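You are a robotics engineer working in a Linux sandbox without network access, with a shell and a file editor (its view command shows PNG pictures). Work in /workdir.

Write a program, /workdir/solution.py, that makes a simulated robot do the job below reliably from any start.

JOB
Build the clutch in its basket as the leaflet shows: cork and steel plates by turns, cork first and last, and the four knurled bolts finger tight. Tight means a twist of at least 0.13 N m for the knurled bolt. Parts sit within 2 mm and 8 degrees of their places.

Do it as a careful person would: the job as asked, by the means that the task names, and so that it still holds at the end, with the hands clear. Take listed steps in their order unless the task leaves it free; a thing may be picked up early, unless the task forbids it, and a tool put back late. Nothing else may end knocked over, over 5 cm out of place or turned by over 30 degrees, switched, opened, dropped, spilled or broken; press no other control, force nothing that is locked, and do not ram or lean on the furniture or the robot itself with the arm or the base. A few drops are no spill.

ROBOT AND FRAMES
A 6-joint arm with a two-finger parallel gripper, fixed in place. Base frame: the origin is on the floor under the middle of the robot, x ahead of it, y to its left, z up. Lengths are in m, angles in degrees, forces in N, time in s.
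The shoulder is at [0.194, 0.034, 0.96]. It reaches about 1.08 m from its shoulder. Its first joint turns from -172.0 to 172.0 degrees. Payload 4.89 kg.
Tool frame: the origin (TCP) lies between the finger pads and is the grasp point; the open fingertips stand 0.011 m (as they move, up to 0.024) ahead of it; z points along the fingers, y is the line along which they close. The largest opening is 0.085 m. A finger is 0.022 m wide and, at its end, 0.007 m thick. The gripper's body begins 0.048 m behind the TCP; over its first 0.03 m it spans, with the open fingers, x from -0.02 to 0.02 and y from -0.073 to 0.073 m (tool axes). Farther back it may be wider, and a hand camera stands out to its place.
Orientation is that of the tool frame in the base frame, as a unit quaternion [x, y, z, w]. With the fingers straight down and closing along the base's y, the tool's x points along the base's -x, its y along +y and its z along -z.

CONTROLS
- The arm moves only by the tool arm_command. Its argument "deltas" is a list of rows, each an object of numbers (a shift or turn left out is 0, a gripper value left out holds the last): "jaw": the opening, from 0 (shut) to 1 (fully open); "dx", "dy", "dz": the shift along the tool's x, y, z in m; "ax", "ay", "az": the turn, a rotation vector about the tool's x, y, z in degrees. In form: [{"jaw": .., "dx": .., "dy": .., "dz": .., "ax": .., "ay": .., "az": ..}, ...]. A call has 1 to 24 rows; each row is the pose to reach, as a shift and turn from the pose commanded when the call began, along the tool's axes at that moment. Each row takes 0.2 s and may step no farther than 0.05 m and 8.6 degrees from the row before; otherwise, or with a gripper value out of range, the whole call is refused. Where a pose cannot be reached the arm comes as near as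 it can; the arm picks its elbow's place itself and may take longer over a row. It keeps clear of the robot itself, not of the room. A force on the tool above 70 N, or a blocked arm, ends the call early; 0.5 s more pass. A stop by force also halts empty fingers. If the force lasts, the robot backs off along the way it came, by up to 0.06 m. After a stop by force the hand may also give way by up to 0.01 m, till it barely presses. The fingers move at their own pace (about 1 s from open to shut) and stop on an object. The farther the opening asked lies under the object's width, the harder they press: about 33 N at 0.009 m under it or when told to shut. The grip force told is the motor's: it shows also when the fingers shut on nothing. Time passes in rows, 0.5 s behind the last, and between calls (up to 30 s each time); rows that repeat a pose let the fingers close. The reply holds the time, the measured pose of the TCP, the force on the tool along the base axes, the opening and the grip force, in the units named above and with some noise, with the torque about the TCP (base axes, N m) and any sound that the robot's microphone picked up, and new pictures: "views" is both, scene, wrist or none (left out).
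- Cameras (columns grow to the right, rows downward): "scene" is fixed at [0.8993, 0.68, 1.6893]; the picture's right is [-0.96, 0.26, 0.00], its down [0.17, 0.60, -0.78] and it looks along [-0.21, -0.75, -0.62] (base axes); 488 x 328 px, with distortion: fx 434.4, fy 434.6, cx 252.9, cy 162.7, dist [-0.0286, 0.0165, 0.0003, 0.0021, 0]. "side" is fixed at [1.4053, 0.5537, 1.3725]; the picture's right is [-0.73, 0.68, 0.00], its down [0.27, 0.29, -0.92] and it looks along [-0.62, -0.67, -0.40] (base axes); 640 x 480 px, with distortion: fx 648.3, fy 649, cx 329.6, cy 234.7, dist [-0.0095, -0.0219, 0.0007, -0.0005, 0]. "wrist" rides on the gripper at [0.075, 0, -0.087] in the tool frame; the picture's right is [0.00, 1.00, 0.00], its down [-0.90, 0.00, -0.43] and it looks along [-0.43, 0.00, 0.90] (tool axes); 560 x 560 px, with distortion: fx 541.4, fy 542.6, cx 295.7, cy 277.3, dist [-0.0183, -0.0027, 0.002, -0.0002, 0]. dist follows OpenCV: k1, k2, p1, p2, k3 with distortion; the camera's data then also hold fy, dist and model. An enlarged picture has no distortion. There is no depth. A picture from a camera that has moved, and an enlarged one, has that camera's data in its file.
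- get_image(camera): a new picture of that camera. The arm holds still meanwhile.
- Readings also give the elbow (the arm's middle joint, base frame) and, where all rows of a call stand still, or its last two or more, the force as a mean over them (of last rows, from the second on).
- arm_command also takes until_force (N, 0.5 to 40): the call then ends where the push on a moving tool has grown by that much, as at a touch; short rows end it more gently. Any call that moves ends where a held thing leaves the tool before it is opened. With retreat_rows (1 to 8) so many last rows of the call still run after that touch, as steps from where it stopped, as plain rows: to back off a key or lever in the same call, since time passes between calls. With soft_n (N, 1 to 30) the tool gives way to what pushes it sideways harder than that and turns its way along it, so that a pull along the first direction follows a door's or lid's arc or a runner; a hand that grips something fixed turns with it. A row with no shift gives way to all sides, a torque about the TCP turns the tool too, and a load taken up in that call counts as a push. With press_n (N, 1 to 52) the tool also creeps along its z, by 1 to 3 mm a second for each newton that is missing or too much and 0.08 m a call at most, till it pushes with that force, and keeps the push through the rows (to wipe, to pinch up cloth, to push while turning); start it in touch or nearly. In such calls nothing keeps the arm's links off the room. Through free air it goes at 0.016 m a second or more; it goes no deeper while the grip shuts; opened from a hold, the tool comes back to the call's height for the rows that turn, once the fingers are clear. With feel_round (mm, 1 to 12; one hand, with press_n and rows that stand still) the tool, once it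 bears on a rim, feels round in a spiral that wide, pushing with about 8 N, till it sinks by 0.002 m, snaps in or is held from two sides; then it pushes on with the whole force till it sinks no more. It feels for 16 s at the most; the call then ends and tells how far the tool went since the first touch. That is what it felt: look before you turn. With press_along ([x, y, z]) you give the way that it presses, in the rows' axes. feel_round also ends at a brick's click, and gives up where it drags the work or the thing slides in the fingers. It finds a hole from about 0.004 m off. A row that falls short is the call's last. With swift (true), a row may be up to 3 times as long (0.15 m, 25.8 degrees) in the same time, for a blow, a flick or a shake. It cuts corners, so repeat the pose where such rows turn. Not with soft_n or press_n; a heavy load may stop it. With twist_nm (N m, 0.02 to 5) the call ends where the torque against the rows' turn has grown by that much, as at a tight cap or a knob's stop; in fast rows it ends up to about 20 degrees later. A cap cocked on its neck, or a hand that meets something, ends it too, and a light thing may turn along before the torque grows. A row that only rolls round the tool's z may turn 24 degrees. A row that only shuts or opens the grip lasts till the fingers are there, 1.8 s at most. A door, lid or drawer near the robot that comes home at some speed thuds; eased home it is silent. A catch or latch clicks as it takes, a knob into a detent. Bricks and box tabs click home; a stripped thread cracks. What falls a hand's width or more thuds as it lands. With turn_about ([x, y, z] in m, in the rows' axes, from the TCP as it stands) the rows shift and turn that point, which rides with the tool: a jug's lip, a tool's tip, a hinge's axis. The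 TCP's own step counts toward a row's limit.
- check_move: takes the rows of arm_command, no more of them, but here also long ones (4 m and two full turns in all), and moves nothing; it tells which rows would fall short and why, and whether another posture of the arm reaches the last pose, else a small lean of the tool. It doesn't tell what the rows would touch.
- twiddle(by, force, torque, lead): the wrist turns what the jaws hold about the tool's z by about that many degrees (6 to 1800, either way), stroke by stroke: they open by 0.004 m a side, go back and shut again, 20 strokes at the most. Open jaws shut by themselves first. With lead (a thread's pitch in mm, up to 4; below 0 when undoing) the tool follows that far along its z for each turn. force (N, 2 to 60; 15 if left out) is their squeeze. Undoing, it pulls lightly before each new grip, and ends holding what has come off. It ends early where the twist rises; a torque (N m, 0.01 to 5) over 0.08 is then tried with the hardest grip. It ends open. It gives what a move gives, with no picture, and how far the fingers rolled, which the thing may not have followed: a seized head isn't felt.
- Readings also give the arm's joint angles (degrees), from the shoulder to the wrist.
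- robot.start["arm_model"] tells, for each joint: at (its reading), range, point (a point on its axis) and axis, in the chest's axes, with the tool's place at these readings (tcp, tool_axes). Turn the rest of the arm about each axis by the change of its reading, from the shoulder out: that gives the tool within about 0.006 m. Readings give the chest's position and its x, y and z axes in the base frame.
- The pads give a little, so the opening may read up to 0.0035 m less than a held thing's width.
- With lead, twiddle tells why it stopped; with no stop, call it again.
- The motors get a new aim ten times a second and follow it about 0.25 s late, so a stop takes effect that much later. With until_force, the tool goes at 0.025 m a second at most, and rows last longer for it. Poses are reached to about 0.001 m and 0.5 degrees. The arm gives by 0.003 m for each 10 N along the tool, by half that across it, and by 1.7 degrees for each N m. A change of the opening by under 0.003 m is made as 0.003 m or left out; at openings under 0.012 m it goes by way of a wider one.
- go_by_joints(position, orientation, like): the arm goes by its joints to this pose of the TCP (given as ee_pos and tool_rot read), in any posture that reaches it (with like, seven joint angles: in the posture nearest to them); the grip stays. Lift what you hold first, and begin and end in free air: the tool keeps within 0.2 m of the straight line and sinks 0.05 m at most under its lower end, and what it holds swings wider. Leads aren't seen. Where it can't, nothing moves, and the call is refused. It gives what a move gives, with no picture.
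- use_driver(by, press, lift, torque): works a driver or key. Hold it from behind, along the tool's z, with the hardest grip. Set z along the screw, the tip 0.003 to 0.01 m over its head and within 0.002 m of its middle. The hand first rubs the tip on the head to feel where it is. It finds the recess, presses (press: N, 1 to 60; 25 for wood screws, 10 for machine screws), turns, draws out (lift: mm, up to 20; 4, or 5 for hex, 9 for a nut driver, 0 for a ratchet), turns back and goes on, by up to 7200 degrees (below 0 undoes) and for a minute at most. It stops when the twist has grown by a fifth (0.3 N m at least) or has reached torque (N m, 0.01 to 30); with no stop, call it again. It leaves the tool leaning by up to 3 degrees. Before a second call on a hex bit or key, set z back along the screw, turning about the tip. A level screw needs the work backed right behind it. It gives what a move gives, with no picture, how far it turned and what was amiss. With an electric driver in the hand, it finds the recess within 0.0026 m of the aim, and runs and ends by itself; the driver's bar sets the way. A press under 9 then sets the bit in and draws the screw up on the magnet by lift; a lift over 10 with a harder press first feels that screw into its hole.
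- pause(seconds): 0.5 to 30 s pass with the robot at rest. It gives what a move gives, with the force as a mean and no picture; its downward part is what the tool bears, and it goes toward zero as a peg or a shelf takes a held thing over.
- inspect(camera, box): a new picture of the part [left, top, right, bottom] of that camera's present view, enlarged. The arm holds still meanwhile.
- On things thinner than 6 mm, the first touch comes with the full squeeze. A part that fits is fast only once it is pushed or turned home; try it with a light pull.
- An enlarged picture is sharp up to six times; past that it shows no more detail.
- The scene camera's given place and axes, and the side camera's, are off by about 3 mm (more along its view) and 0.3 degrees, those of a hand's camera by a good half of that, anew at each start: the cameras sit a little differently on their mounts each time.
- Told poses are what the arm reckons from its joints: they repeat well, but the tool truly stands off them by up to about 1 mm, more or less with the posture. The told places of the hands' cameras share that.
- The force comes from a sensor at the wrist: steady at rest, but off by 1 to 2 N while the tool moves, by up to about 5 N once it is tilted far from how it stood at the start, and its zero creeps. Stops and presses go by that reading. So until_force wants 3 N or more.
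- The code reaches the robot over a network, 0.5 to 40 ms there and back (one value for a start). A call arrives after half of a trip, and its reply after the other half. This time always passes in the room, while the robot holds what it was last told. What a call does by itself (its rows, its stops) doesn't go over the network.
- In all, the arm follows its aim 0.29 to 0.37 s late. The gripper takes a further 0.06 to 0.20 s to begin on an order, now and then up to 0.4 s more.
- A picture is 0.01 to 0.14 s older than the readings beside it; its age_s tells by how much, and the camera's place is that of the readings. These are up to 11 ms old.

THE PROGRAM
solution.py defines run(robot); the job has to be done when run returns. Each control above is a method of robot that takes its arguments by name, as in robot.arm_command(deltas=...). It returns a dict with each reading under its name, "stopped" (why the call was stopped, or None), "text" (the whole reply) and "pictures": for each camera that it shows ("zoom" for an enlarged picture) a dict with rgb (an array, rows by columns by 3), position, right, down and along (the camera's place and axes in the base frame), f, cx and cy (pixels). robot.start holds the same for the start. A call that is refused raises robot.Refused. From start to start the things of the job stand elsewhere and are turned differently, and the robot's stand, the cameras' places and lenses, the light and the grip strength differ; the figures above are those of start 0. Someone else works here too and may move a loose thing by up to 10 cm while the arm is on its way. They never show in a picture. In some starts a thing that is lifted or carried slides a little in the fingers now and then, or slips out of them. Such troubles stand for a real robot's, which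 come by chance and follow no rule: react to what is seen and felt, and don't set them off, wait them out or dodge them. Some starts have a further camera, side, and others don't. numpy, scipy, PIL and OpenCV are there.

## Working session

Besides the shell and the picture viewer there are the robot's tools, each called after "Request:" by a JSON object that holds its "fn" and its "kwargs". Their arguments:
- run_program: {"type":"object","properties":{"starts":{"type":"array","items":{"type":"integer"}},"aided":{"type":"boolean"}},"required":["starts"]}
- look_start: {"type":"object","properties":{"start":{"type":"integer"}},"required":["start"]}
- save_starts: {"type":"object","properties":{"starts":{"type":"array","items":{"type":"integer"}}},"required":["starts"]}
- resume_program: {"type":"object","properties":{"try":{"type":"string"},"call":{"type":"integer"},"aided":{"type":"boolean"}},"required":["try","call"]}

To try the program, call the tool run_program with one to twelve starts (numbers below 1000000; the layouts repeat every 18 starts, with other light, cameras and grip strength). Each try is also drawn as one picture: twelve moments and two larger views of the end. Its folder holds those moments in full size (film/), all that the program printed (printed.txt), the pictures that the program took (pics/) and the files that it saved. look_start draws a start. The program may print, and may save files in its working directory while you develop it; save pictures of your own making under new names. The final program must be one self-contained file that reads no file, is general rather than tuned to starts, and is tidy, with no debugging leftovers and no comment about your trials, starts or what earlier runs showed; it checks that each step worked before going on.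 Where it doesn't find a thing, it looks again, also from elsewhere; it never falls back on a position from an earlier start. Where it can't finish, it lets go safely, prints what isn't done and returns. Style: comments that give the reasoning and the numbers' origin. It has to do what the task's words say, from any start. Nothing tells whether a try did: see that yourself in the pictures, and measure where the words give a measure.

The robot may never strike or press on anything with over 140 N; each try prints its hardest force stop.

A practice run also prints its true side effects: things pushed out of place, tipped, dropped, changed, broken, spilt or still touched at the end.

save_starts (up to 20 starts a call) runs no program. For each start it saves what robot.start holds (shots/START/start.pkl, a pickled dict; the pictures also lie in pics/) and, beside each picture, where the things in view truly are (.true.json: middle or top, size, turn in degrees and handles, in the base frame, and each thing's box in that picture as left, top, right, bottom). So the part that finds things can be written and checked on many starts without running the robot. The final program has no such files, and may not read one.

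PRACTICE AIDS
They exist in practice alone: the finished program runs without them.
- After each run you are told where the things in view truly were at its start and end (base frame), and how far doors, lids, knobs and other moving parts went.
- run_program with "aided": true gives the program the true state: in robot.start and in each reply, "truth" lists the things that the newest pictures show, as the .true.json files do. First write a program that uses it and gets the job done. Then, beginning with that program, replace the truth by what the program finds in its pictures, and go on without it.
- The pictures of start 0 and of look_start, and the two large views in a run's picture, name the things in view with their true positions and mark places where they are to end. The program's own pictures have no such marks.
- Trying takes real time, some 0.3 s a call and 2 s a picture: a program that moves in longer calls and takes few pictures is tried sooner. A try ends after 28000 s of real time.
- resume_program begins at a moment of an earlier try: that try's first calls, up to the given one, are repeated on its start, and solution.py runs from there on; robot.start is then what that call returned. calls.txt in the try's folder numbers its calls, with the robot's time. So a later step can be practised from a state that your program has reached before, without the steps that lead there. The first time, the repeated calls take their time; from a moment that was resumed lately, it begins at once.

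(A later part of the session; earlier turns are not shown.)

Request:
{"fn": "run_program", "kwargs": {"starts": [1,2,5,6,10,14,16,17]}}

```text
start 1: the program ran to its end; ended at 842 s after 534 calls; force stops 0; side effects: cl button is still touched; picture: runs/027_start1/film.png
truly, at the start (base frame, m): thrust washer middle [0.669, -0.646, 0.759], turned -138.0 degrees; clutch hub middle [0.409, -0.481, 0.764], turned 107.0 degrees; pressure plate middle [0.309, -0.776, 0.765], turned 31.0 degrees; cork plate middle [0.66, -0.278, 0.759], turned -135.0 degrees; steel plate middle [0.314, -0.618, 0.759], turned -136.0 degrees; cork plate middle [0.554, -0.384, 0.759], turned -135.0 degrees; steel plate middle [0.207, -0.723, 0.759], turned -136.0 degrees; cork plate middle [0.762, -0.38, 0.759], turned -135.0 degrees; steel plate middle [0.415, -0.721, 0.759], turned -136.0 degrees; cork plate middle [0.656, -0.486, 0.759], turned -135.0 degrees; thrust button middle [0.502, -0.503, 0.748], turned -18.0 degrees; clutch spring middle [0.918, -0.276, 0.752], turned 165.0 degrees; clutch spring middle [0.959, -0.42, 0.752], turned -154.0 degrees; clutch spring middle [0.852, -0.16, 0.752], turned 134.0 degrees; clutch spring middle [0.847, -0.219, 0.752], turned -169.0 degrees; knurled bolt middle [0.104, -0.764, 0.751], turned 119.0 degrees
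truly, at the end (base frame, m): thrust washer middle [0.528, -0.598, 0.775], turned -138.0 degrees; clutch hub middle [0.527, -0.597, 0.8], turned 135.0 degrees; pressure plate middle [0.527, -0.598, 0.806], turned 45.0 degrees; cork plate middle [0.527, -0.598, 0.796], turned -135.0 degrees; steel plate middle [0.527, -0.597, 0.784], turned -135.0 degrees; cork plate middle [0.527, -0.598, 0.791], turned -135.0 degrees; steel plate middle [0.527, -0.597, 0.789], turned -135.0 degrees; cork plate middle [0.527, -0.598, 0.781], turned -135.0 degrees; steel plate middle [0.527, -0.597, 0.794], turned -135.0 degrees; cork plate middle [0.527, -0.598, 0.786], turned -135.0 degrees; thrust button middle [0.514, -0.597, 0.849], turned -29.0 degrees; clutch spring middle [0.918, -0.276, 0.752], turned 165.0 degrees; clutch spring middle [0.959, -0.42, 0.752], turned -154.0 degrees; clutch spring middle [0.852, -0.16, 0.752], turned 134.0 degrees; clutch spring middle [0.847, -0.219, 0.752], turned -169.0 degrees; knurled bolt middle [0.104, -0.764, 0.751], turned 119.0 degrees
thrust button: no thrust button found
thrust button: no thrust button found
thrust button: the fingers missed the thrust button
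thrust button: the thrust button has been moved
thrust button: the thrust button doesn't go in
steps left 9

start 2: the program ran to its end; ended at 467 s after 305 calls; force stops 0; side effects: none; picture: runs/027_start2/film.png
truly, at the start (base frame, m): thrust washer middle [0.649, -0.58, 0.759], turned -140.0 degrees; clutch hub middle [0.377, -0.446, 0.764], turned -76.0 degrees; pressure plate middle [0.278, -0.755, 0.765], turned 109.0 degrees; cork plate middle [0.624, -0.242, 0.759], turned -135.0 degrees; steel plate middle [0.284, -0.585, 0.759], turned -133.0 degrees; cork plate middle [0.518, -0.348, 0.759], turned -135.0 degrees; steel plate middle [0.181, -0.695, 0.759], turned -133.0 degrees; cork plate middle [0.726, -0.344, 0.759], turned -135.0 degrees; steel plate middle [0.389, -0.684, 0.759], turned -133.0 degrees; cork plate middle [0.62, -0.45, 0.759], turned -135.0 degrees; thrust button middle [0.632, -0.523, 0.75], turned 128.0 degrees; clutch spring middle [0.533, -0.215, 0.752], turned -129.0 degrees; clutch spring middle [0.818, -0.387, 0.752], turned 107.0 degrees; clutch spring middle [0.886, -0.436, 0.752], turned -49.0 degrees; clutch spring middle [0.799, -0.15, 0.752], turned -88.0 degrees; knurled bolt middle [0.052, -0.686, 0.749], turned 173.0 degrees
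truly, at the end (base frame, m): thrust washer middle [0.491, -0.562, 0.775], turned -155.0 degrees; clutch hub middle [0.492, -0.562, 0.8], turned -45.0 degrees; pressure plate middle [0.493, -0.562, 0.806], turned 135.0 degrees; cork plate middle [0.491, -0.563, 0.796], turned -135.0 degrees; steel plate middle [0.492, -0.562, 0.784], turned -135.0 degrees; cork plate middle [0.491, -0.563, 0.791], turned -135.0 degrees; steel plate middle [0.492, -0.563, 0.789], turned -135.0 degrees; cork plate middle [0.492, -0.562, 0.781], turned -135.0 degrees; steel plate middle [0.492, -0.562, 0.794], turned -135.0 degrees; cork plate middle [0.491, -0.562, 0.786], turned -135.0 degrees; thrust button middle [0.632, -0.523, 0.75], turned 128.0 degrees; clutch spring middle [0.533, -0.215, 0.752], turned -129.0 degrees; clutch spring middle [0.818, -0.387, 0.752], turned 107.0 degrees; clutch spring middle [0.886, -0.436, 0.752], turned -49.0 degrees; clutch spring middle [0.799, -0.15, 0.752], turned -88.0 degrees; knurled bolt middle [0.052, -0.686, 0.749], turned 173.0 degrees
thrust button: no way to take the thrust button
thrust button: no way to take the thrust button
thrust button: no clear way
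e 1332, in plan_views
    roll = kinematics.joints(start)[5]
           ~~~~~~~~~~~~~~~~~~~~~~~~^^^
TypeError: 'NoneType' object is not subscriptable

steps left 9

start 5: the program ran to its end; ended at 727 s after 457 calls; force stops 0; side effects: none; picture: runs/027_start5/film.png
truly, at the start (base frame, m): thrust washer middle [0.699, -0.461, 0.759], turned -132.0 degrees; clutch hub middle [0.396, -0.309, 0.764], turned -101.0 degrees; pressure plate middle [0.351, -0.638, 0.767], turned 133.0 degrees; cork plate middle [0.66, -0.136, 0.759], turned -135.0 degrees; steel plate middle [0.313, -0.483, 0.759], turned -135.0 degrees; cork plate middle [0.554, -0.243, 0.759], turned -135.0 degrees; steel plate middle [0.207, -0.589, 0.759], turned -135.0 degrees; cork plate middle [0.762, -0.238, 0.759], turned -135.0 degrees; steel plate middle [0.415, -0.585, 0.759], turned -135.0 degrees; cork plate middle [0.655, -0.344, 0.759], turned -135.0 degrees; thrust button middle [0.33, -0.492, 0.758], turned 78.0 degrees; clutch spring middle [0.596, -0.068, 0.752], turned -125.0 degrees; clutch spring middle [0.856, -0.283, 0.752], turned -80.0 degrees; clutch spring middle [0.811, -0.466, 0.752], turned 112.0 degrees; clutch spring middle [0.766, -0.435, 0.752], turned 37.0 degrees; knurled bolt middle [0.079, -0.668, 0.749], turned -6.0 degrees
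truly, at the end (base frame, m): thrust washer middle [0.527, -0.456, 0.775], turned -147.0 degrees; clutch hub middle [0.527, -0.456, 0.8], turned -135.0 degrees; pressure plate middle [0.527, -0.456, 0.806], turned 135.0 degrees; cork plate middle [0.527, -0.456, 0.791], turned -135.0 degrees; steel plate middle [0.526, -0.456, 0.784], turned -135.0 degrees; cork plate middle [0.526, -0.456, 0.796], turned -135.0 degrees; steel plate middle [0.527, -0.455, 0.789], turned -135.0 degrees; cork plate middle [0.527, -0.456, 0.781], turned -135.0 degrees; steel plate middle [0.527, -0.456, 0.794], turned -135.0 degrees; cork plate middle [0.527, -0.456, 0.786], turned -135.0 degrees; thrust button middle [0.527, -0.456, 0.813], turned 93.0 degrees; clutch spring middle [0.527, -0.429, 0.814], turned -160.0 degrees; clutch spring middle [0.5, -0.456, 0.814], turned -169.0 degrees; clutch spring middle [0.527, -0.482, 0.814], turned 82.0 degrees; clutch spring middle [0.554, -0.456, 0.814], turned -52.0 degrees; knurled bolt middle [0.079, -0.668, 0.749], turned -6.0 degrees
spring: the spring has been moved
bolt: a part slipped out of the fingers
bolt: no clear way
bolt: no clear way
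e 1332, in plan_views
    roll = kinematics.joints(start)[5]
           ~~~~~~~~~~~~~~~~~~~~~~~~^^^
TypeError: 'NoneType' object is not subscriptable

steps left 4

start 6: the program ran to its end; ended at 1324 s after 684 calls; force stops 0; side effects: none; picture: runs/027_start6/film.png
truly, at the start (base frame, m): thrust washer middle [0.672, -0.542, 0.759], turned -135.0 degrees; clutch hub middle [0.414, -0.407, 0.764], turned 35.0 degrees; pressure plate middle [0.315, -0.683, 0.764], turned 112.0 degrees; cork plate middle [0.66, -0.207, 0.759], turned -135.0 degrees; steel plate middle [0.313, -0.554, 0.759], turned -135.0 degrees; cork plate middle [0.554, -0.313, 0.759], turned -135.0 degrees; steel plate middle [0.207, -0.66, 0.759], turned -135.0 degrees; cork plate middle [0.762, -0.309, 0.759], turned -135.0 degrees; steel plate middle [0.415, -0.655, 0.759], turned -135.0 degrees; cork plate middle [0.656, -0.415, 0.759], turned -135.0 degrees; thrust button middle [0.641, -0.668, 0.75], turned -59.0 degrees; clutch spring middle [0.742, -0.018, 0.752], turned 119.0 degrees; clutch spring middle [0.683, -0.071, 0.752], turned -134.0 degrees; clutch spring middle [0.807, -0.414, 0.752], turned -81.0 degrees; clutch spring middle [0.866, -0.15, 0.752], turned 20.0 degrees; knurled bolt middle [0.093, -0.649, 0.749], turned 168.0 degrees
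truly, at the end (base frame, m): thrust washer middle [0.527, -0.527, 0.775], turned -150.0 degrees; clutch hub middle [0.527, -0.527, 0.8], turned 45.0 degrees; pressure plate middle [0.527, -0.527, 0.806], turned 136.0 degrees; cork plate middle [0.527, -0.527, 0.796], turned -135.0 degrees; steel plate middle [0.527, -0.527, 0.784], turned -135.0 degrees; cork plate middle [0.527, -0.527, 0.791], turned -135.0 degrees; steel plate middle [0.527, -0.526, 0.789], turned -135.0 degrees; cork plate middle [0.527, -0.527, 0.781], turned -135.0 degrees; steel plate middle [0.527, -0.526, 0.794], turned -135.0 degrees; cork plate middle [0.527, -0.527, 0.786], turned -135.0 degrees; thrust button middle [0.527, -0.526, 0.813], turned -59.0 degrees; clutch spring middle [0.553, -0.526, 0.814], turned -87.0 degrees; clutch spring middle [0.527, -0.501, 0.814], turned -104.0 degrees; clutch spring middle [0.501, -0.527, 0.814], turned -51.0 degrees; clutch spring middle [0.527, -0.553, 0.814], turned -56.0 degrees; knurled bolt middle [0.527, -0.553, 0.823], turned 143.0 degrees
pressure plate: the pressure plate has been moved
spring: a move ended early (stopped in row 11: the held thing left the tool; the commanded pose is now the measured one)
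bolt tight: the twist reached 0.17 N m
bolt tight: the twist reached 0.22 N m
bolt tight: the twist reached 0.17 N m
bolt tight: the twist reached 0.17 N m
steps left 0

start 10: the program ran to its end; ended at 558 s after 344 calls; force stops 0; side effects: none; picture: runs/027_start10/film.png
truly, at the start (base frame, m): thrust washer middle [0.788, -0.501, 0.759], turned -128.0 degrees; clutch hub middle [0.482, -0.414, 0.764], turned 55.0 degrees; pressure plate middle [0.424, -0.722, 0.767], turned 176.0 degrees; cork plate middle [0.729, -0.207, 0.759], turned -137.0 degrees; steel plate middle [0.384, -0.554, 0.759], turned -135.0 degrees; cork plate middle [0.619, -0.309, 0.759], turned -137.0 degrees; steel plate middle [0.278, -0.66, 0.759], turned -135.0 degrees; cork plate middle [0.827, -0.312, 0.759], turned -137.0 degrees; steel plate middle [0.486, -0.655, 0.759], turned -135.0 degrees; cork plate middle [0.717, -0.414, 0.759], turned -137.0 degrees; thrust button middle [0.466, -0.841, 0.75], turned 46.0 degrees; clutch spring middle [0.953, -0.416, 0.752], turned -164.0 degrees; clutch spring middle [0.817, -0.009, 0.752], turned -114.0 degrees; clutch spring middle [0.968, -0.168, 0.752], turned 176.0 degrees; clutch spring middle [0.955, -0.273, 0.752], turned -168.0 degrees; knurled bolt middle [0.195, -0.631, 0.749], turned -138.0 degrees
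truly, at the end (base frame, m): thrust washer middle [0.598, -0.527, 0.775], turned -144.0 degrees; clutch hub middle [0.598, -0.526, 0.8], turned 45.0 degrees; pressure plate middle [0.598, -0.527, 0.806], turned -135.0 degrees; cork plate middle [0.597, -0.526, 0.796], turned -135.0 degrees; steel plate middle [0.598, -0.527, 0.784], turned -135.0 degrees; cork plate middle [0.597, -0.527, 0.791], turned -135.0 degrees; steel plate middle [0.597, -0.526, 0.789], turned -135.0 degrees; cork plate middle [0.598, -0.527, 0.786], turned -135.0 degrees; steel plate middle [0.597, -0.526, 0.794], turned -135.0 degrees; cork plate middle [0.598, -0.526, 0.781], turned -135.0 degrees; thrust button middle [0.893, -0.062, 0.749], turned 174.0 degrees; clutch spring middle [0.953, -0.416, 0.752], turned -164.0 degrees; clutch spring middle [0.817, -0.009, 0.752], turned -114.0 degrees; clutch spring middle [0.968, -0.168, 0.752], turned 176.0 degrees; clutch spring middle [0.955, -0.273, 0.752], turned -168.0 degrees; knurled bolt middle [0.195, -0.631, 0.749], turned -138.0 degrees
thrust button: the thrust button doesn't show in the hand
thrust button: the thrust button has been moved
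thrust button: no clear way
e 1332, in plan_views
    roll = kinematics.joints(start)[5]
           ~~~~~~~~~~~~~~~~~~~~~~~~^^^
TypeError: 'NoneType' object is not subscriptable

steps left 9

start 14: the program ran to its end; ended at 1052 s after 679 calls; force stops 0; side effects: none; picture: runs/027_start14/film.png
truly, at the start (base frame, m): thrust washer middle [0.62, -0.461, 0.759], turned -124.0 degrees; clutch hub middle [0.381, -0.279, 0.764], turned -53.0 degrees; pressure plate middle [0.271, -0.559, 0.764], turned 91.0 degrees; cork plate middle [0.624, -0.101, 0.759], turned -135.0 degrees; steel plate middle [0.29, -0.421, 0.759], turned -145.0 degrees; cork plate middle [0.518, -0.207, 0.759], turned -135.0 degrees; steel plate middle [0.167, -0.507, 0.759], turned -145.0 degrees; cork plate middle [0.726, -0.203, 0.759], turned -135.0 degrees; steel plate middle [0.373, -0.538, 0.759], turned -145.0 degrees; cork plate middle [0.62, -0.309, 0.759], turned -135.0 degrees; thrust button middle [0.561, -0.524, 0.758], turned 116.0 degrees; clutch spring middle [0.879, -0.164, 0.752], turned -175.0 degrees; clutch spring middle [0.562, -0.032, 0.752], turned 66.0 degrees; clutch spring middle [0.901, -0.278, 0.752], turned 67.0 degrees; clutch spring middle [0.804, 0.035, 0.752], turned -144.0 degrees; knurled bolt middle [-0.025, -0.611, 0.749], turned 164.0 degrees
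truly, at the end (base frame, m): thrust washer middle [0.491, -0.42, 0.775], turned -159.0 degrees; clutch hub middle [0.491, -0.421, 0.8], turned -45.0 degrees; pressure plate middle [0.491, -0.42, 0.806], turned 135.0 degrees; cork plate middle [0.491, -0.421, 0.796], turned -135.0 degrees; steel plate middle [0.492, -0.42, 0.784], turned -135.0 degrees; cork plate middle [0.492, -0.421, 0.791], turned -135.0 degrees; steel plate middle [0.491, -0.42, 0.789], turned -135.0 degrees; cork plate middle [0.492, -0.421, 0.781], turned -135.0 degrees; steel plate middle [0.492, -0.421, 0.794], turned -135.0 degrees; cork plate middle [0.491, -0.42, 0.786], turned -135.0 degrees; thrust button middle [0.491, -0.42, 0.813], turned 76.0 degrees; clutch spring middle [0.491, -0.446, 0.814], turned 97.0 degrees; clutch spring middle [0.517, -0.421, 0.814], turned 21.0 degrees; clutch spring middle [0.466, -0.42, 0.814], turned -38.0 degrees; clutch spring middle [0.492, -0.394, 0.814], turned 140.0 degrees; knurled bolt middle [-0.025, -0.611, 0.749], turned 164.0 degrees
thrust button: the thrust button doesn't show in the hand
bolt: no clear way
bolt tight: the twist reached 0.22 N m
bolt: no clear way
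bolt: no clear way
bolt: no clear way
bolt: no clear way
bolt: no way to take the bolt
steps left 3

start 16: the program ran to its end; ended at 801 s after 520 calls; force stops 0; side effects: none; picture: runs/027_start16/film.png
truly, at the start (base frame, m): thrust washer middle [0.734, -0.574, 0.759], turned -133.0 degrees; clutch hub middle [0.458, -0.46, 0.764], turned -132.0 degrees; pressure plate middle [0.383, -0.788, 0.761], turned -157.0 degrees; cork plate middle [0.653, -0.235, 0.759], turned -129.0 degrees; steel plate middle [0.322, -0.563, 0.759], turned -130.0 degrees; cork plate middle [0.559, -0.353, 0.759], turned -129.0 degrees; steel plate middle [0.225, -0.677, 0.759], turned -130.0 degrees; cork plate middle [0.765, -0.325, 0.759], turned -129.0 degrees; steel plate middle [0.432, -0.656, 0.759], turned -130.0 degrees; cork plate middle [0.672, -0.442, 0.759], turned -129.0 degrees; thrust button middle [0.735, -0.542, 0.758], turned 81.0 degrees; clutch spring middle [0.815, -0.082, 0.752], turned -118.0 degrees; clutch spring middle [0.852, -0.069, 0.752], turned -147.0 degrees; clutch spring middle [0.777, -0.511, 0.752], turned 155.0 degrees; clutch spring middle [0.907, -0.15, 0.752], turned 136.0 degrees; knurled bolt middle [0.09, -0.722, 0.749], turned -80.0 degrees
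truly, at the end (base frame, m): thrust washer middle [0.562, -0.563, 0.775], turned -149.0 degrees; clutch hub middle [0.562, -0.562, 0.8], turned -135.0 degrees; pressure plate middle [0.562, -0.562, 0.806], turned -135.0 degrees; cork plate middle [0.562, -0.562, 0.796], turned -135.0 degrees; steel plate middle [0.563, -0.562, 0.784], turned -135.0 degrees; cork plate middle [0.563, -0.563, 0.791], turned -135.0 degrees; steel plate middle [0.563, -0.562, 0.789], turned -135.0 degrees; cork plate middle [0.562, -0.562, 0.781], turned -135.0 degrees; steel plate middle [0.563, -0.562, 0.794], turned -135.0 degrees; cork plate middle [0.562, -0.563, 0.786], turned -135.0 degrees; thrust button middle [0.522, -0.713, 0.748], turned 101.0 degrees; clutch spring middle [0.815, -0.082, 0.752], turned -118.0 degrees; clutch spring middle [0.852, -0.069, 0.752], turned -147.0 degrees; clutch spring middle [0.777, -0.511, 0.752], turned 155.0 degrees; clutch spring middle [0.907, -0.15, 0.752], turned 136.0 degrees; knurled bolt middle [0.09, -0.722, 0.749], turned -80.0 degrees
thrust button: the thrust button doesn't show in the hand
thrust button: the thrust button has been moved
thrust button: the thrust button doesn't go in
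thrust button: the thrust button doesn't go in
e 1332, in plan_views
    roll = kinematics.joints(start)[5]
           ~~~~~~~~~~~~~~~~~~~~~~~~^^^
TypeError: 'NoneType' object is not subscriptable

steps left 9

start 17: the program ran to its end; ended at 650 s after 420 calls; force stops 0; side effects: none; picture: runs/027_start17/film.png
truly, at the start (base frame, m): thrust washer middle [0.747, -0.392, 0.759], turned -131.0 degrees; clutch hub middle [0.459, -0.255, 0.764], turned -46.0 degrees; pressure plate middle [0.418, -0.638, 0.758], turned 78.0 degrees; cork plate middle [0.73, -0.066, 0.759], turned -135.0 degrees; steel plate middle [0.386, -0.392, 0.759], turned -140.0 degrees; cork plate middle [0.624, -0.172, 0.759], turned -135.0 degrees; steel plate middle [0.27, -0.488, 0.759], turned -140.0 degrees; cork plate middle [0.832, -0.167, 0.759], turned -135.0 degrees; steel plate middle [0.477, -0.503, 0.759], turned -140.0 degrees; cork plate middle [0.726, -0.274, 0.759], turned -135.0 degrees; thrust button middle [0.316, -0.389, 0.758], turned 97.0 degrees; clutch spring middle [0.762, 0.073, 0.752], turned -38.0 degrees; clutch spring middle [0.958, -0.26, 0.752], turned 139.0 degrees; clutch spring middle [1.026, -0.214, 0.752], turned -173.0 degrees; clutch spring middle [0.593, -0.084, 0.752], turned -26.0 degrees; knurled bolt middle [0.154, -0.609, 0.757], turned -131.0 degrees
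truly, at the end (base frame, m): thrust washer middle [0.597, -0.386, 0.775], turned -146.0 degrees; clutch hub middle [0.598, -0.386, 0.8], turned -45.0 degrees; pressure plate middle [0.598, -0.386, 0.806], turned 136.0 degrees; cork plate middle [0.598, -0.385, 0.791], turned -135.0 degrees; steel plate middle [0.597, -0.386, 0.794], turned -180.0 degrees; cork plate middle [0.597, -0.385, 0.796], turned -135.0 degrees; steel plate middle [0.598, -0.385, 0.784], turned -135.0 degrees; cork plate middle [0.598, -0.385, 0.781], turned -135.0 degrees; steel plate middle [0.598, -0.385, 0.789], turned -135.0 degrees; cork plate middle [0.598, -0.385, 0.786], turned -135.0 degrees; thrust button middle [0.295, -0.365, 0.75], turned -18.0 degrees; clutch spring middle [0.762, 0.073, 0.752], turned -38.0 degrees; clutch spring middle [0.958, -0.26, 0.752], turned 139.0 degrees; clutch spring middle [1.026, -0.214, 0.752], turned -173.0 degrees; clutch spring middle [0.593, -0.084, 0.752], turned -26.0 degrees; knurled bolt middle [0.154, -0.609, 0.757], turned -131.0 degrees
steel plate: a move ended early (stopped in row 4: the held thing left the tool; the commanded pose is now the measured one)
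steel plate: a move ended early (stopped in row 8: the held thing left the tool; the commanded pose is now the measured one)
thrust button: no way to take the thrust button
thrust button: no way to take the thrust button
thrust button: the thrust button isn't where it was
e 1332, in plan_views
    roll = kinematics.joints(start)[5]
           ~~~~~~~~~~~~~~~~~~~~~~~~^^^
TypeError: 'NoneType' object is not subscriptable

steps left 9
```

```bash
cd /workdir && cat src/e_plan.py
```

```text
# --------------------------------------------------------------------------------------------
# Planning grasps and ways
# --------------------------------------------------------------------------------------------

# Behind the fingers: the gripper's body as the task gives it, its thicker back, and the camera.
HAND = np.array([[(-20, -73, -78), (20, 73, -48)], [(-40, -45, -190), (40, 45, -70)],
                 [(58, -17, -118), (99, 17, -78)]])
HOUSING = 70.0  # a ball of this radius holds a wrist motor
RELEASE = 2.0  # each finger backs off by this much to let go


def hand_boxes(opening, spread=0.0):
    return np.concatenate([finger_boxes(opening, spread), HAND])


def lowest(tool, boxes):
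    """The height of the lowest corner of boxes that ride on the tool."""
    return tool.p[2] + (boxes * tool.R[2]).min(1).sum(1).min()


class Room:
    """What the hand has to keep clear of: the bench's top, and points all over the things."""

    def __init__(self, kinematics, floor, things, thinned=1):
        self.kinematics, self.floor = kinematics, floor
        self.points = cKDTree(np.concatenate([thing.skin[::thinned] for thing in things]))

    def gap(self, tool, boxes, enough):
        """How far boxes on the tool, and the wrist, stay from everything, up to `enough`.
        A pose out of reach has no gap."""
        if not self.kinematics.allows(tool):
            return 0.0
        wrist = self.points.query(self.kinematics.housings(tool), distance_upper_bound=2 * HOUSING)[0]
        gap = min(enough, lowest(tool, boxes) - self.floor, wrist.min() - HOUSING)
        for low, high in boxes:
            if gap <= 0:
                return 0.0
            near = self.points.query_ball_point(tool((low + high) / 2), np.linalg.norm(high - low) / 2 + gap,
                                                return_sorted=False)
            if near:
                p = tool.local(self.points.data[near])
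                gap = min(gap, np.linalg.norm(np.maximum(low - p, p - high).clip(0), axis=1).min())
        return gap

    def way(self, start, end, boxes):
        """The corners of the lowest way up, across and down that keeps 12 mm clear, or None.
        Carried low, a part that slips doesn't fall far."""
        for height in self.floor + np.geomspace(20, 420, 22):
            a, b = (pose + Z * max(0, height - pose.p[2]) for pose in (start, end))
            if all(self.gap(pose, boxes, 12) >= 12 for pose in [b, a, *self.kinematics.path(a, b, 20)]):
                return [high for high, low in ((a, start), (b, end)) if high.p[2] > low.p[2]] + [end]
        return None


class Grasp:
    """A tool pose in a part's frame, with the part's width there and a cost: 0 is a deep,
    straight hold, and about 10 stands for as much risk as 30 degrees of lean."""

    def __init__(self, point, closing, pointing, depth, width, cost=0.0):
        R = np.array([np.cross(closing, pointing), closing, pointing]).T
        self.tool = Pose(point + pointing * (depth - fingertip(width)), R)
        self.width, self.cost = width, cost


# Where the large parts are held: radius and height of the spot, its bearings, the width there,
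# and how far the tips go past it. The plates are wider than the hand opens, so they are pinched
# across their wall at a tab or tooth; the hub is held across two posts, the pressure plate by
# its boss with the fingers between the holes.
HOLDS = {WASHER: (0, 1, range(0, 180, 10), 35.6, (3, 2, 1.2, 0.4)),
         HUB: (0, 40, (45, 135), 61.8, (7,)),
         CORK: (49.65, 1.5, range(0, 360, 45), 18.5, (3.5, 2.3, 0.9)),
         STEEL: (45.35, 1, range(0, 360, 45), 14.1, (3, 1.8, 0.4)),
         PRESSURE_PLATE: (0, 10, (0, 90), 22.7, (4.5,))}
# The small parts are held by a cylinder: its lower and upper end, and its width.
BARRELS = {BUTTON: (10, 19, 16.5), SPRING: (0, 24, 16.1), BOLT: (16.7, 26.3, 18.0)}


def grasps(part):
    """The ways to hold a part as it lies."""
    shape, up = part.shape, part.pose.R[2]
    if shape in HOLDS:
        radius, height, bearings, width, depths = HOLDS[shape]
        for a, sign, depth, slant in itertools.product(bearings, (1, -1), depths, (0, -10, 10, -20, 20)):
            # At a slant it is a corner of the 22 mm wide finger that goes deepest.
            left = depth - 11 * abs(np.sin(np.radians(slant)))
            if left > 0.3:
                yield Grasp(radius * heading(a) + height * Z, sign * heading(a),
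                            turn(heading(a), slant) @ -Z * np.sign(up[2]), left, width, 4 * (depths[0] - left))
        return
    foot, top, width = BARRELS[shape]
    line = np.linspace(foot, top, 41)[:, None] * Z
    middle = line.mean(0)
    for a, slant in itertools.product(bearing(up) + np.arange(0, 360, 15), range(-180, 180, 9)):
        closing = heading(a)
        pointing = turn(closing, slant) @ -Z
        if abs(closing @ up) > 0.55 or angle_between(pointing, -up) > 58:
            continue
        sideways = np.cross(closing, pointing)
        for depth, aside in itertools.product((7, 4, 2.5, 1, -0.5, -2, -4), (0, -5, 5)):
            # The pads touch the cylinder along a line; the more of it, the firmer the hold.
            held = (top - foot) * np.mean(((line - middle) @ pointing < depth - 0.5)
                                          & (abs((line - middle) @ sideways - aside) < 10))
            if held > 3:
                cost = 2 * max(0, 9 - held) + 0.2 * abs(aside) + 15 * abs(closing @ up)
                yield Grasp(middle + aside * sideways, closing, pointing, depth, width, cost)
    # One that lies against something can still be taken by its two ends, to be laid elsewhere.
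    if abs(up[2]) < 0.5:
        for closing, slant, depth, aside in itertools.product((Z, -Z), range(-30, 31, 15), (6, 3), range(-8, 9, 4)):
            pointing = -heading(bearing(up) + slant)
            yield Grasp(shape.middle + aside * np.cross(closing, pointing), closing, pointing, depth,
                        shape.height, 16 - depth + abs(aside))


def lean_cost(up):
    """Leaning costs more and more, and the camera had better be on the upper side.
    `up` is the upright direction in the tool's axes, or several of them."""
    return (np.degrees(np.arccos(np.clip(-up[..., 2], -1, 1))) / 10) ** 2 + 6 * np.maximum(0, -up[..., 0])


def tightness(gap):
    """The cost of coming close: poses are right to about half a millimetre."""
    return np.inf if gap < 0.3 else 6 / gap - 2


def flipped(shape, pose):
    return pose.turned(turn(pose.R[:, 0], 180), pose(shape.middle))


def spins(shape, pose):
    """The poses that are the same for a part as the given one."""
    ends = [pose, flipped(shape, pose)] if shape is SPRING else [pose]
    return [end @ upright(0 * Z, a) for end in ends for a in range(0, 360, shape.period or 15)]


def plan_release(room, start, hold, width, places):
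    """Of the places for a part that is held so, the one that is best to reach and to let go
    at, coming from the tool pose `start`; gives cost and place."""
    kinematics, boxes = room.kinematics, hand_boxes(width, RELEASE)
    roll, options = kinematics.joints(start)[5], []
    for place in places:
        tool = place @ hold
        if tool.axis[2] < -0.45 and kinematics.allows(tool) and kinematics.allows(tool + 80 * Z):
            options.append((lean_cost(tool.R[2]) + abs(kinematics.joints(tool)[5] - roll) / 90, place))
    best = np.inf, None
    for cost, place in sorted(options, key=first):
        if cost < best[0]:
            best = min(best, (cost + tightness(room.gap(place @ hold, boxes, 3)), place), key=first)
    return best


def plan_grasp(room, part, places):
    """The best grasp by which a part can be taken from where it is to one of the places, with
    the fingers' spread for taking it; or None."""
    if not places:
        return None
    ups, options = np.array([place.R[2] for place in places]), []
    for grasp in grasps(part):
        arrival = lean_cost(ups @ grasp.tool.R).min()
        options.append((grasp.cost + lean_cost(part.pose.R[2] @ grasp.tool.R) + arrival, arrival, grasp))
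    best_cost, best = 90, None
    for least, arrival, grasp in sorted(options, key=first):
        if least >= best_cost - 1:
            break
        tool = part.pose @ grasp.tool
        if not room.kinematics.allows(tool + 70 * Z):
            continue
        tight, spread = min((tightness(room.gap(tool, hand_boxes(grasp.width, spread), 3)) + extra, spread)
                            for spread, extra in ((4.5, 0), (2, 3)))
        if least + tight < best_cost - 1:
            cost = least + tight - arrival + plan_release(room, tool, grasp.tool, grasp.width, places)[0]
            if cost < best_cost:
                best_cost, best = cost, (grasp, spread)
    note("   grasp cost", round(best_cost, 1), "of", len(options))  #D
    return best


def plan_views(room, start, point, distance):
    """Two tool poses for looking at a point: steeply from above, yet about 35 degrees apart,
    so that they tell its height."""
    kinematics, boxes, options = room.kinematics, hand_boxes(OPEN), []
    for side, lean in itertools.product(range(0, 360, 30), (43, 25, 7, -11, -29)):
        tool = view_pose(point, distance, side, lean)
        if room.gap(tool, boxes, 15) >= 15:
            options.append((tool, kinematics.joints(tool)[5], abs(lean - STRAIGHT_DOWN)))
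    roll = kinematics.joints(start)[5]

    def cost(pair):
        (a, roll_a, slant_a), (b, roll_b, slant_b) = pair
        apart = angle_between(a.R @ CAMERA_AXIS, b.R @ CAMERA_AXIS)
        return ((slant_a ** 2 + slant_b ** 2) / 40 + 3 * max(0, 35 - apart)
                + (abs(roll_a - roll) + abs(roll_b - roll_a)) / 15)
    return [tool for tool, _, _ in min(itertools.permutations(options, 2), key=cost, default=options)]
```

```bash
cd /workdir && for s in 1 2; do echo "#### $s"; sed -n '/== step 10/,$p' runs/027_start$s/log.txt | cut -c1-200; done
```

```text
#### 1
[ 264   728] == step 10 thrust button k51 clock 397
[ 264   728] MISHAP no thrust button found k 51
[ 269   737]   seat 0.13 [ 0.49 -2.21 -2.45] [ 0.   0.1 -0. ]
[ 295   782]    spring [ 919. -277.  740.] 0.97 [ 918. -276.  752.] 0.93
[ 295   783]    spring [ 957. -419.  740.] 0.95 [ 958. -420.  752.] 0.95
[ 295   783]    spring [ 846. -219.  740.] 0.88 [ 847. -219.  752.] 0.87
[ 295   784]    spring [ 851. -161.  740.] 0.88 [ 852. -160.  752.] 0.88
[ 295   785]    bolt [ 198. -939.  740.] 0.99 [ 198. -933.  748.] 0.79
[ 295   786]    bolt [ 153. -880.  740.] 0.93 [ 146. -881.  749.] 0.7
[ 295   787]    bolt [  75. -816.  741.] 0.92 [  67. -817.  748.] 0.77
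[ 295   787]    bolt [  99. -758.  741.] 0.91 [ 103. -764.  748.] 0.69
[ 295   788]    thrust button [ 501. -501.  740.] 0.86 [ 502. -503.  749.] 0.28
[ 295   788] survey 12 furniture 6 missing {'thrust button': 1}
[ 295   788] MISHAP no thrust button found k 53
[ 300   805]   seat 0.13 [ 1.86  1.45 -1.41] [ 0.1 -0.6  0. ]
[ 301   807]   SHORT [ -0.89027984   1.05897763 -49.42674704] None None
[ 325   846]    spring [ 961. -421.  739.] 0.98 [ 959. -421.  751.] 0.96
[ 325   847]    spring [ 919. -277.  739.] 0.95 [ 918. -276.  752.] 0.9
[ 325   848]    spring [ 847. -219.  739.] 0.9 [ 847. -219.  752.] 0.85
[ 325   849]    spring [ 851. -161.  739.] 0.89 [ 852. -160.  752.] 0.87
[ 325   850]    bolt [ 198. -939.  740.] 0.99 [ 198. -933.  748.] 0.8
[ 325   851]    bolt [ 153. -880.  740.] 0.96 [ 146. -881.  749.] 0.64
[ 325   852]    bolt [  75. -816.  740.] 0.94 [  68. -817.  749.] 0.8
[ 325   853]    bolt [ 101. -757.  740.] 0.93 [ 103. -763.  750.] 0.7
[ 325   854]    thrust button [ 501. -501.  740.] 0.81 [ 501. -503.  748.] 0.3
[ 325   854] survey 12 furniture 6 missing {}
[ 329   872]   study thrust button 0.52 [ 502.5 -502.3  746.1] [ 1.2  0.3 -1.6] tilt 72.3
[ 329   874]    grasp cost 90 of 1732
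[ 329   874]    grasp cost 16.5 of 1732
[ 332   884]   hover 0.43 [ 0.37  0.24 -0.  ] lean 14 spread 2
[ 335   891]   gripped 16.8 of 16.5 short 0.0 [-1.2, 0.9, 0.2] 38.3
[ 338   906]   set down thrust button 90 1 [ 784. -120.  749.] short 0.0
[ 344   916]   study thrust button 0.5 [ 786.3 -107.6  748. ] [0.4 2.1 1.2] tilt 96.0
[ 344   917]    grasp cost 90 of 1660
[ 344   917]    grasp cost 0.7 of 1660
[ 346   921]   hover 0.47 [-0.13 -0.92  0.01] lean 6 spread 4.5
[ 349   929]   gripped 16.8 of 16.5 short 0.0 [-0.3, 0.9, 0.4] 38.3
[ 352   939]   set down thrust button 90 1 [ 784. -120.  749.] short 1.8
[ 358   948]   study thrust button 0.48 [ 786.1 -107.4  748.1] [ 0.2  2.3 -0.4] tilt 96.4
[ 358   949]    grasp cost 90 of 1720
[ 358   949]    grasp cost 0.6 of 1720
[ 360   953]   hover 0.47 [ 0.01 -1.18  0.02] lean 6 spread 4.5
[ 363   960]   gripped 16.8 of 16.5 short 0.0 [-0.2, 0.0, -0.1] 37.6
[ 366   975]   set down thrust button 90 1 [ 412. -514.  749.] short 1.5
[ 372   987]   study thrust button 0.37 [ 422.6 -505.3  749.4] [1.9 3.  0.8] tilt 84.6
[ 372   989]    grasp cost 56.1 of 1660
[ 375   999]   hover 0.47 [0.58 0.27 0.  ] lean 31 spread 4.5
[ 378  1008]   SHORT [ 1.54468448 -0.26377927  5.43335007] [-53.42918793  40.63638106 100.70807654 141.42190454 120.56339758  89.8669957 ] None
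[ 378  1008]   gripped 0.0 of 16.5 short 0.0 [4.5, 3.4, 11.0] 27.6
[ 380  1014]   SHORT [-1.6       -0.6       -5.2470355] [-53.28690064  36.86712161 100.29184894 137.5874724  120.69103569  90.10131907] None
[ 380  1014] MISHAP the fingers missed the thrust button k 63
[ 385  1023]   seat 0.12 [ 1.57 -0.62 -2.5 ] [ 0.4  1.  -0. ]
[ 410  1064]    spring [ 957. -420.  740.] 0.97 [ 959. -421.  752.] 0.94
[ 410  1065]    spring [ 919. -277.  740.] 0.95 [ 918. -276.  751.] 0.94
[ 410  1065]    spring [ 847. -219.  740.] 0.95 [ 847. -219.  752.] 0.87
[ 410  1066]    spring [ 851. -161.  740.] 0.92 [ 852. -160.  751.] 0.92
[ 410  1067]    bolt [ 198. -939.  740.] 0.99 [ 198. -933.  750.] 0.82
[ 410  1068]    bolt [ 153. -879.  740.] 0.94 [ 146. -881.  749.] 0.67
[ 410  1069]    bolt [  75. -816.  741.] 0.92 [  68. -817.  750.] 0.77
[ 410  1070]    bolt [  99. -758.  740.] 0.9 [ 103. -764.  750.] 0.72
[ 410  1071]    thrust button [ 421. -502.  740.] 0.85 [ 418. -507.  749.] 0.32
[ 410  1071] survey 12 furniture 6 missing {}
[ 414  1085]   study thrust button 0.39 [ 418.3 -504.8  747.8] [ 0.3  1.8 -0.8] tilt 88.0
[ 414  1087]    grasp cost 90 of 1720
[ 414  1087]    grasp cost 0.0 of 1720
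[ 416  1094]   hover 0.4 [0.01 0.28 0.01] lean 2 spread 4.5
[ 419  1101]   gripped 16.8 of 16.5 short 0.0 [-0.4, 0.8, 0.2] 38.2
[ 422  1116]   set down thrust button 90 1 [ 785. -120.  749.] short 0.0
[ 428  1128]   study thrust button 0.43 [ 786.3 -109.8  746.7] [-0.2  0.2 -0.3] tilt 87.1
[ 428  1129]    grasp cost 90 of 1660
[ 428  1129]    grasp cost 0.8 of 1660
[ 430  1134]   hover 0.24 [ 0.11 -0.1   0.01] lean 3 spread 4.5
[ 430  1134] MISHAP the thrust button has been moved k 69
[ 435  1145]   seat 0.12 [ 1.67 -0.6  -2.68] [ 0.3  0.6 -0. ]
[ 460  1188]    spring [ 957. -420.  740.] 0.98 [ 958. -420.  752.] 0.97
[ 460  1189]    spring [ 918. -276.  740.] 0.95 [ 917. -276.  752.] 0.92
[ 460  1190]    spring [ 852. -161.  740.] 0.89 [ 852. -161.  752.] 0.85
[ 460  1190]    spring [ 847. -219.  740.] 0.87 [ 847. -219.  753.] 0.87
[ 460  1192]    bolt [ 198. -939.  740.] 0.99 [ 198. -933.  748.] 0.78
[ 460  1192]    bolt [  75. -816.  741.] 0.94 [  68. -817.  749.] 0.77
[ 460  1193]    bolt [ 153. -879.  741.] 0.94 [ 146. -881.  749.] 0.69
[ 460  1194]    bolt [  99. -758.  741.] 0.93 [ 103. -763.  750.] 0.71
[ 460  1194]    thrust button [ 785. -106.  740.] 0.95 [ 788. -107.  750.] 0.36
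[ 460  1194] survey 12 furniture 6 missing {}
[ 464  1212]   study thrust button 0.46 [ 786.4 -110.1  747.3] [-1.4 -2.7 -2.6] tilt 90.5
[ 464  1213]    grasp cost 90 of 1660
[ 464  1213]    grasp cost 0.0 of 1660
[ 466  1217]   hover 0.42 [0.39 0.24 0.01] lean 0 spread 4.5
[ 469  1224]   gripped 16.8 of 16.5 short 0.0 [-0.2, 0.7, -0.3] 37.8
[ 472  1241]   set down thrust button 90 1 [ 703. -567.  749.] short 0.0
[ 478  1251]   study thrust button 0.5 [ 709.4 -560.5  746.6] [ 0.1 -0.8 -0.5] tilt 86.5
[ 478  1253]    grasp cost 90 of 1660
[ 478  1253]    grasp cost 1.1 of 1660
[ 481  1263]   hover 0.39 [-0.41  0.02  0.01] lean 4 spread 4.5
[ 484  1271]   gripped 16.8 of 16.5 short 0.0 [-0.4, 0.4, -0.1] 37.5
[ 487  1281]   set down thrust button 90 1 [ 703. -567.  749.] short 0.0
[ 493  1292]   study thrust button 0.51 [ 710.  -559.7  747.1] [ 0.8  0.  -0.1] tilt 87.0
[ 493  1293]    grasp cost 62.9 of 1660
[ 496  1302]   hover 0.38 [0.07 0.09 0.  ] lean 51 spread 4.5
[ 499  1308]   gripped 16.4 of 16.5 short 0.0 [0.6, 0.2, -0.1] 38.1
[ 503  1321]   unmoved 0.26 best 0.43
[ 503  1321]   load 0.43 moved [-4.75  0.13  7.69] [-0.7  3.2  0.5]
[ 503  1321]   aim [ 3.62  5.93 30.69] [-2.4  2.6  0. ]
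[ 505  1325]   unmoved 0.33 best 0.41
[ 505  1325]   load 0.33 moved [-0.04  0.02 -0.03] [-0. -0.  0.]
[ 505  1325]   aim [-0.03 -0.3  15.81] [ 0.2 -0.3  0.1]
[ 507  1340]   end 9.0 drop 6 True [-2.6, 1.2, 0.7]
[ 510  1348]   unmoved 0.31 best 0.39
[ 510  1348]   load 0.31 moved [-0.03  0.02 -0.02] [-0. -0.  0.]
[ 510  1348]   aim [ 0.23  0.41 15.54] [ 0.2 -0.3  0. ]
[ 512  1362]   end 9.4 drop 6 True [-3.2, 1.0, 0.2]
[ 515  1370]   unmoved 0.34 best 0.45
[ 515  1370]   load 0.34 moved [-0.01  0.01 -0.01] [-0. -0.  0.]
[ 515  1370]   aim [-0.24 -0.39 15.26] [ 0.2 -0.3  0. ]
[ 517  1384]   end 9.2 drop 6 True [-2.2, 1.3, 1.0]
[ 520  1391]   unmoved 0.33 best 0.39
[ 520  1391]   load 0.33 moved [-0.01  0.   -0.01] [-0. -0.  0.]
[ 520  1391]   aim [ 0.19  0.58 14.99] [ 0.2 -0.3  0.1]
[ 522  1405]   end 9.1 drop 6 True [-2.3, 1.6, 0.3]
[ 525  1414]   unmoved 0.32 best 0.38
[ 525  1414]   load 0.32 moved [-0.02  0.01 -0.01] [ 0. -0. -0.]
[ 525  1414]   aim [-0.09  0.33 15.31] [ 0.2 -0.3  0.1]
[ 527  1429]   end 9.0 drop 6 True [-2.6, 1.1, 0.4]
[ 530  1437]   unmoved 0.32 best 0.4
[ 530  1437]   load 0.32 moved [-0.01  0.   -0.01] [-0. -0.  0.]
[ 530  1437]   aim [-0.42 -0.57 14.92] [ 0.2 -0.3  0. ]
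[ 532  1452]   end 9.4 drop 6 True [-2.1, 1.0, 0.2]
[ 534  1459] MISHAP the thrust button doesn't go in k 84
[ 534  1459] END steps left 9 clock 841.6 cpu 103 MB 261
#### 2
[ 264   731] == step 10 thrust button k51 clock 395
[ 268   739]   study thrust button 0.85 [ 631.5 -522.   749.1] [-0.2  0.3  0.9] tilt 178.5
[ 268   739]    grasp cost 90 of 4536
[ 268   745]    grasp cost 90 of 4536
[ 268   745] MISHAP no way to take the thrust button k 52
[ 273   759]   seat 0.12 [-0.78  1.74 -3.39] [-0.3 -0.1  0. ]
[ 299   803]    spring [ 885. -434.  740.] 0.97 [ 886. -435.  752.] 0.95
[ 299   803]    spring [ 818. -387.  740.] 0.96 [ 818. -386.  752.] 0.9
[ 299   804]    spring [ 798. -149.  740.] 0.86 [ 799. -149.  752.] 0.86
[ 299   805]    spring [ 534. -216.  740.] 0.84 [ 533. -214.  752.] 0.87
[ 299   805]    bolt [ 161. -923.  740.] 0.95 [ 166. -929.  748.] 0.68
[ 299   806]    bolt [  83. -865.  740.] 0.94 [  89. -862.  754.] 0.66
[ 299   807]    bolt [  59. -686.  740.] 0.93 [  52. -685.  750.] 0.79
[ 299   808]    bolt [  69. -820.  740.] 0.9 [  62. -820.  752.] 0.74
[ 299   809]    thrust button [ 630. -519.  740.] 0.87 [ 632. -522.  748.] 0.82
[ 299   809] survey 12 furniture 6 missing {}
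[ 303   823]   study thrust button 0.78 [ 631.9 -522.   749.3] [-0.1 -0.1  1.3] tilt 176.8
[ 303   823]    grasp cost 90 of 4536
[ 303   829]    grasp cost 90 of 4536
[ 303   829] MISHAP no way to take the thrust button k 55
[ 304   836]   SHORT [-1.89261456 -0.2478611  -7.11430878] None None
[ 304   836] MISHAP no clear way k 55
[ 305   838] Traceback (most recent call last):
  File "solution.py", line 1918, in run
    try: EXPERIMENT(job) if EXPERIMENT else _build(job, attempt)
                                            ~~~~~~^^^^^^^^^^^^^^
  File "solution.py", line 1908, in _build
    checkpoint(job); job.do(job.steps[0])
                     ~~~~~~^^^^^^^^^^^^^^
  File "solution.py", line 1840, in do
    return self.attempt(step, number)
           ~~~~~~~~~~~~^^^^^^^^^^^^^^
  File "solution.py", line 1821, in attempt
    pose = self.take_stock(step, number) if number else None
           ~~~~~~~~~~~~~~~^^^^^^^^^^^^^^
  File "solution.py", line 1815, in take_stock
    pose = self.in_seat(step)
  File "solution.py", line 1600, in in_seat
    views = self.close_views(self.seat(step)(shape.middle), 72)
  File "solution.py", line 1531, in close_views
    for tool in plan_views(self.room(thinned=4), self.arm.aim, point, 235):
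                ~~~~~~~~~~^^^^^^^^^^^^^^^^^^^^^^^^^^^^^^^^^^^^^^^^^^^^^^^^
  File "solution.py", line 1332, in plan_views
    roll = kinematics.joints(start)[5]
           ~~~~~~~~~~~~~~~~~~~~~~~~^^^
TypeError: 'NoneType' object is not subscriptable

[ 305   838] END steps left 9 clock 467.1 cpu 58 MB 259
```

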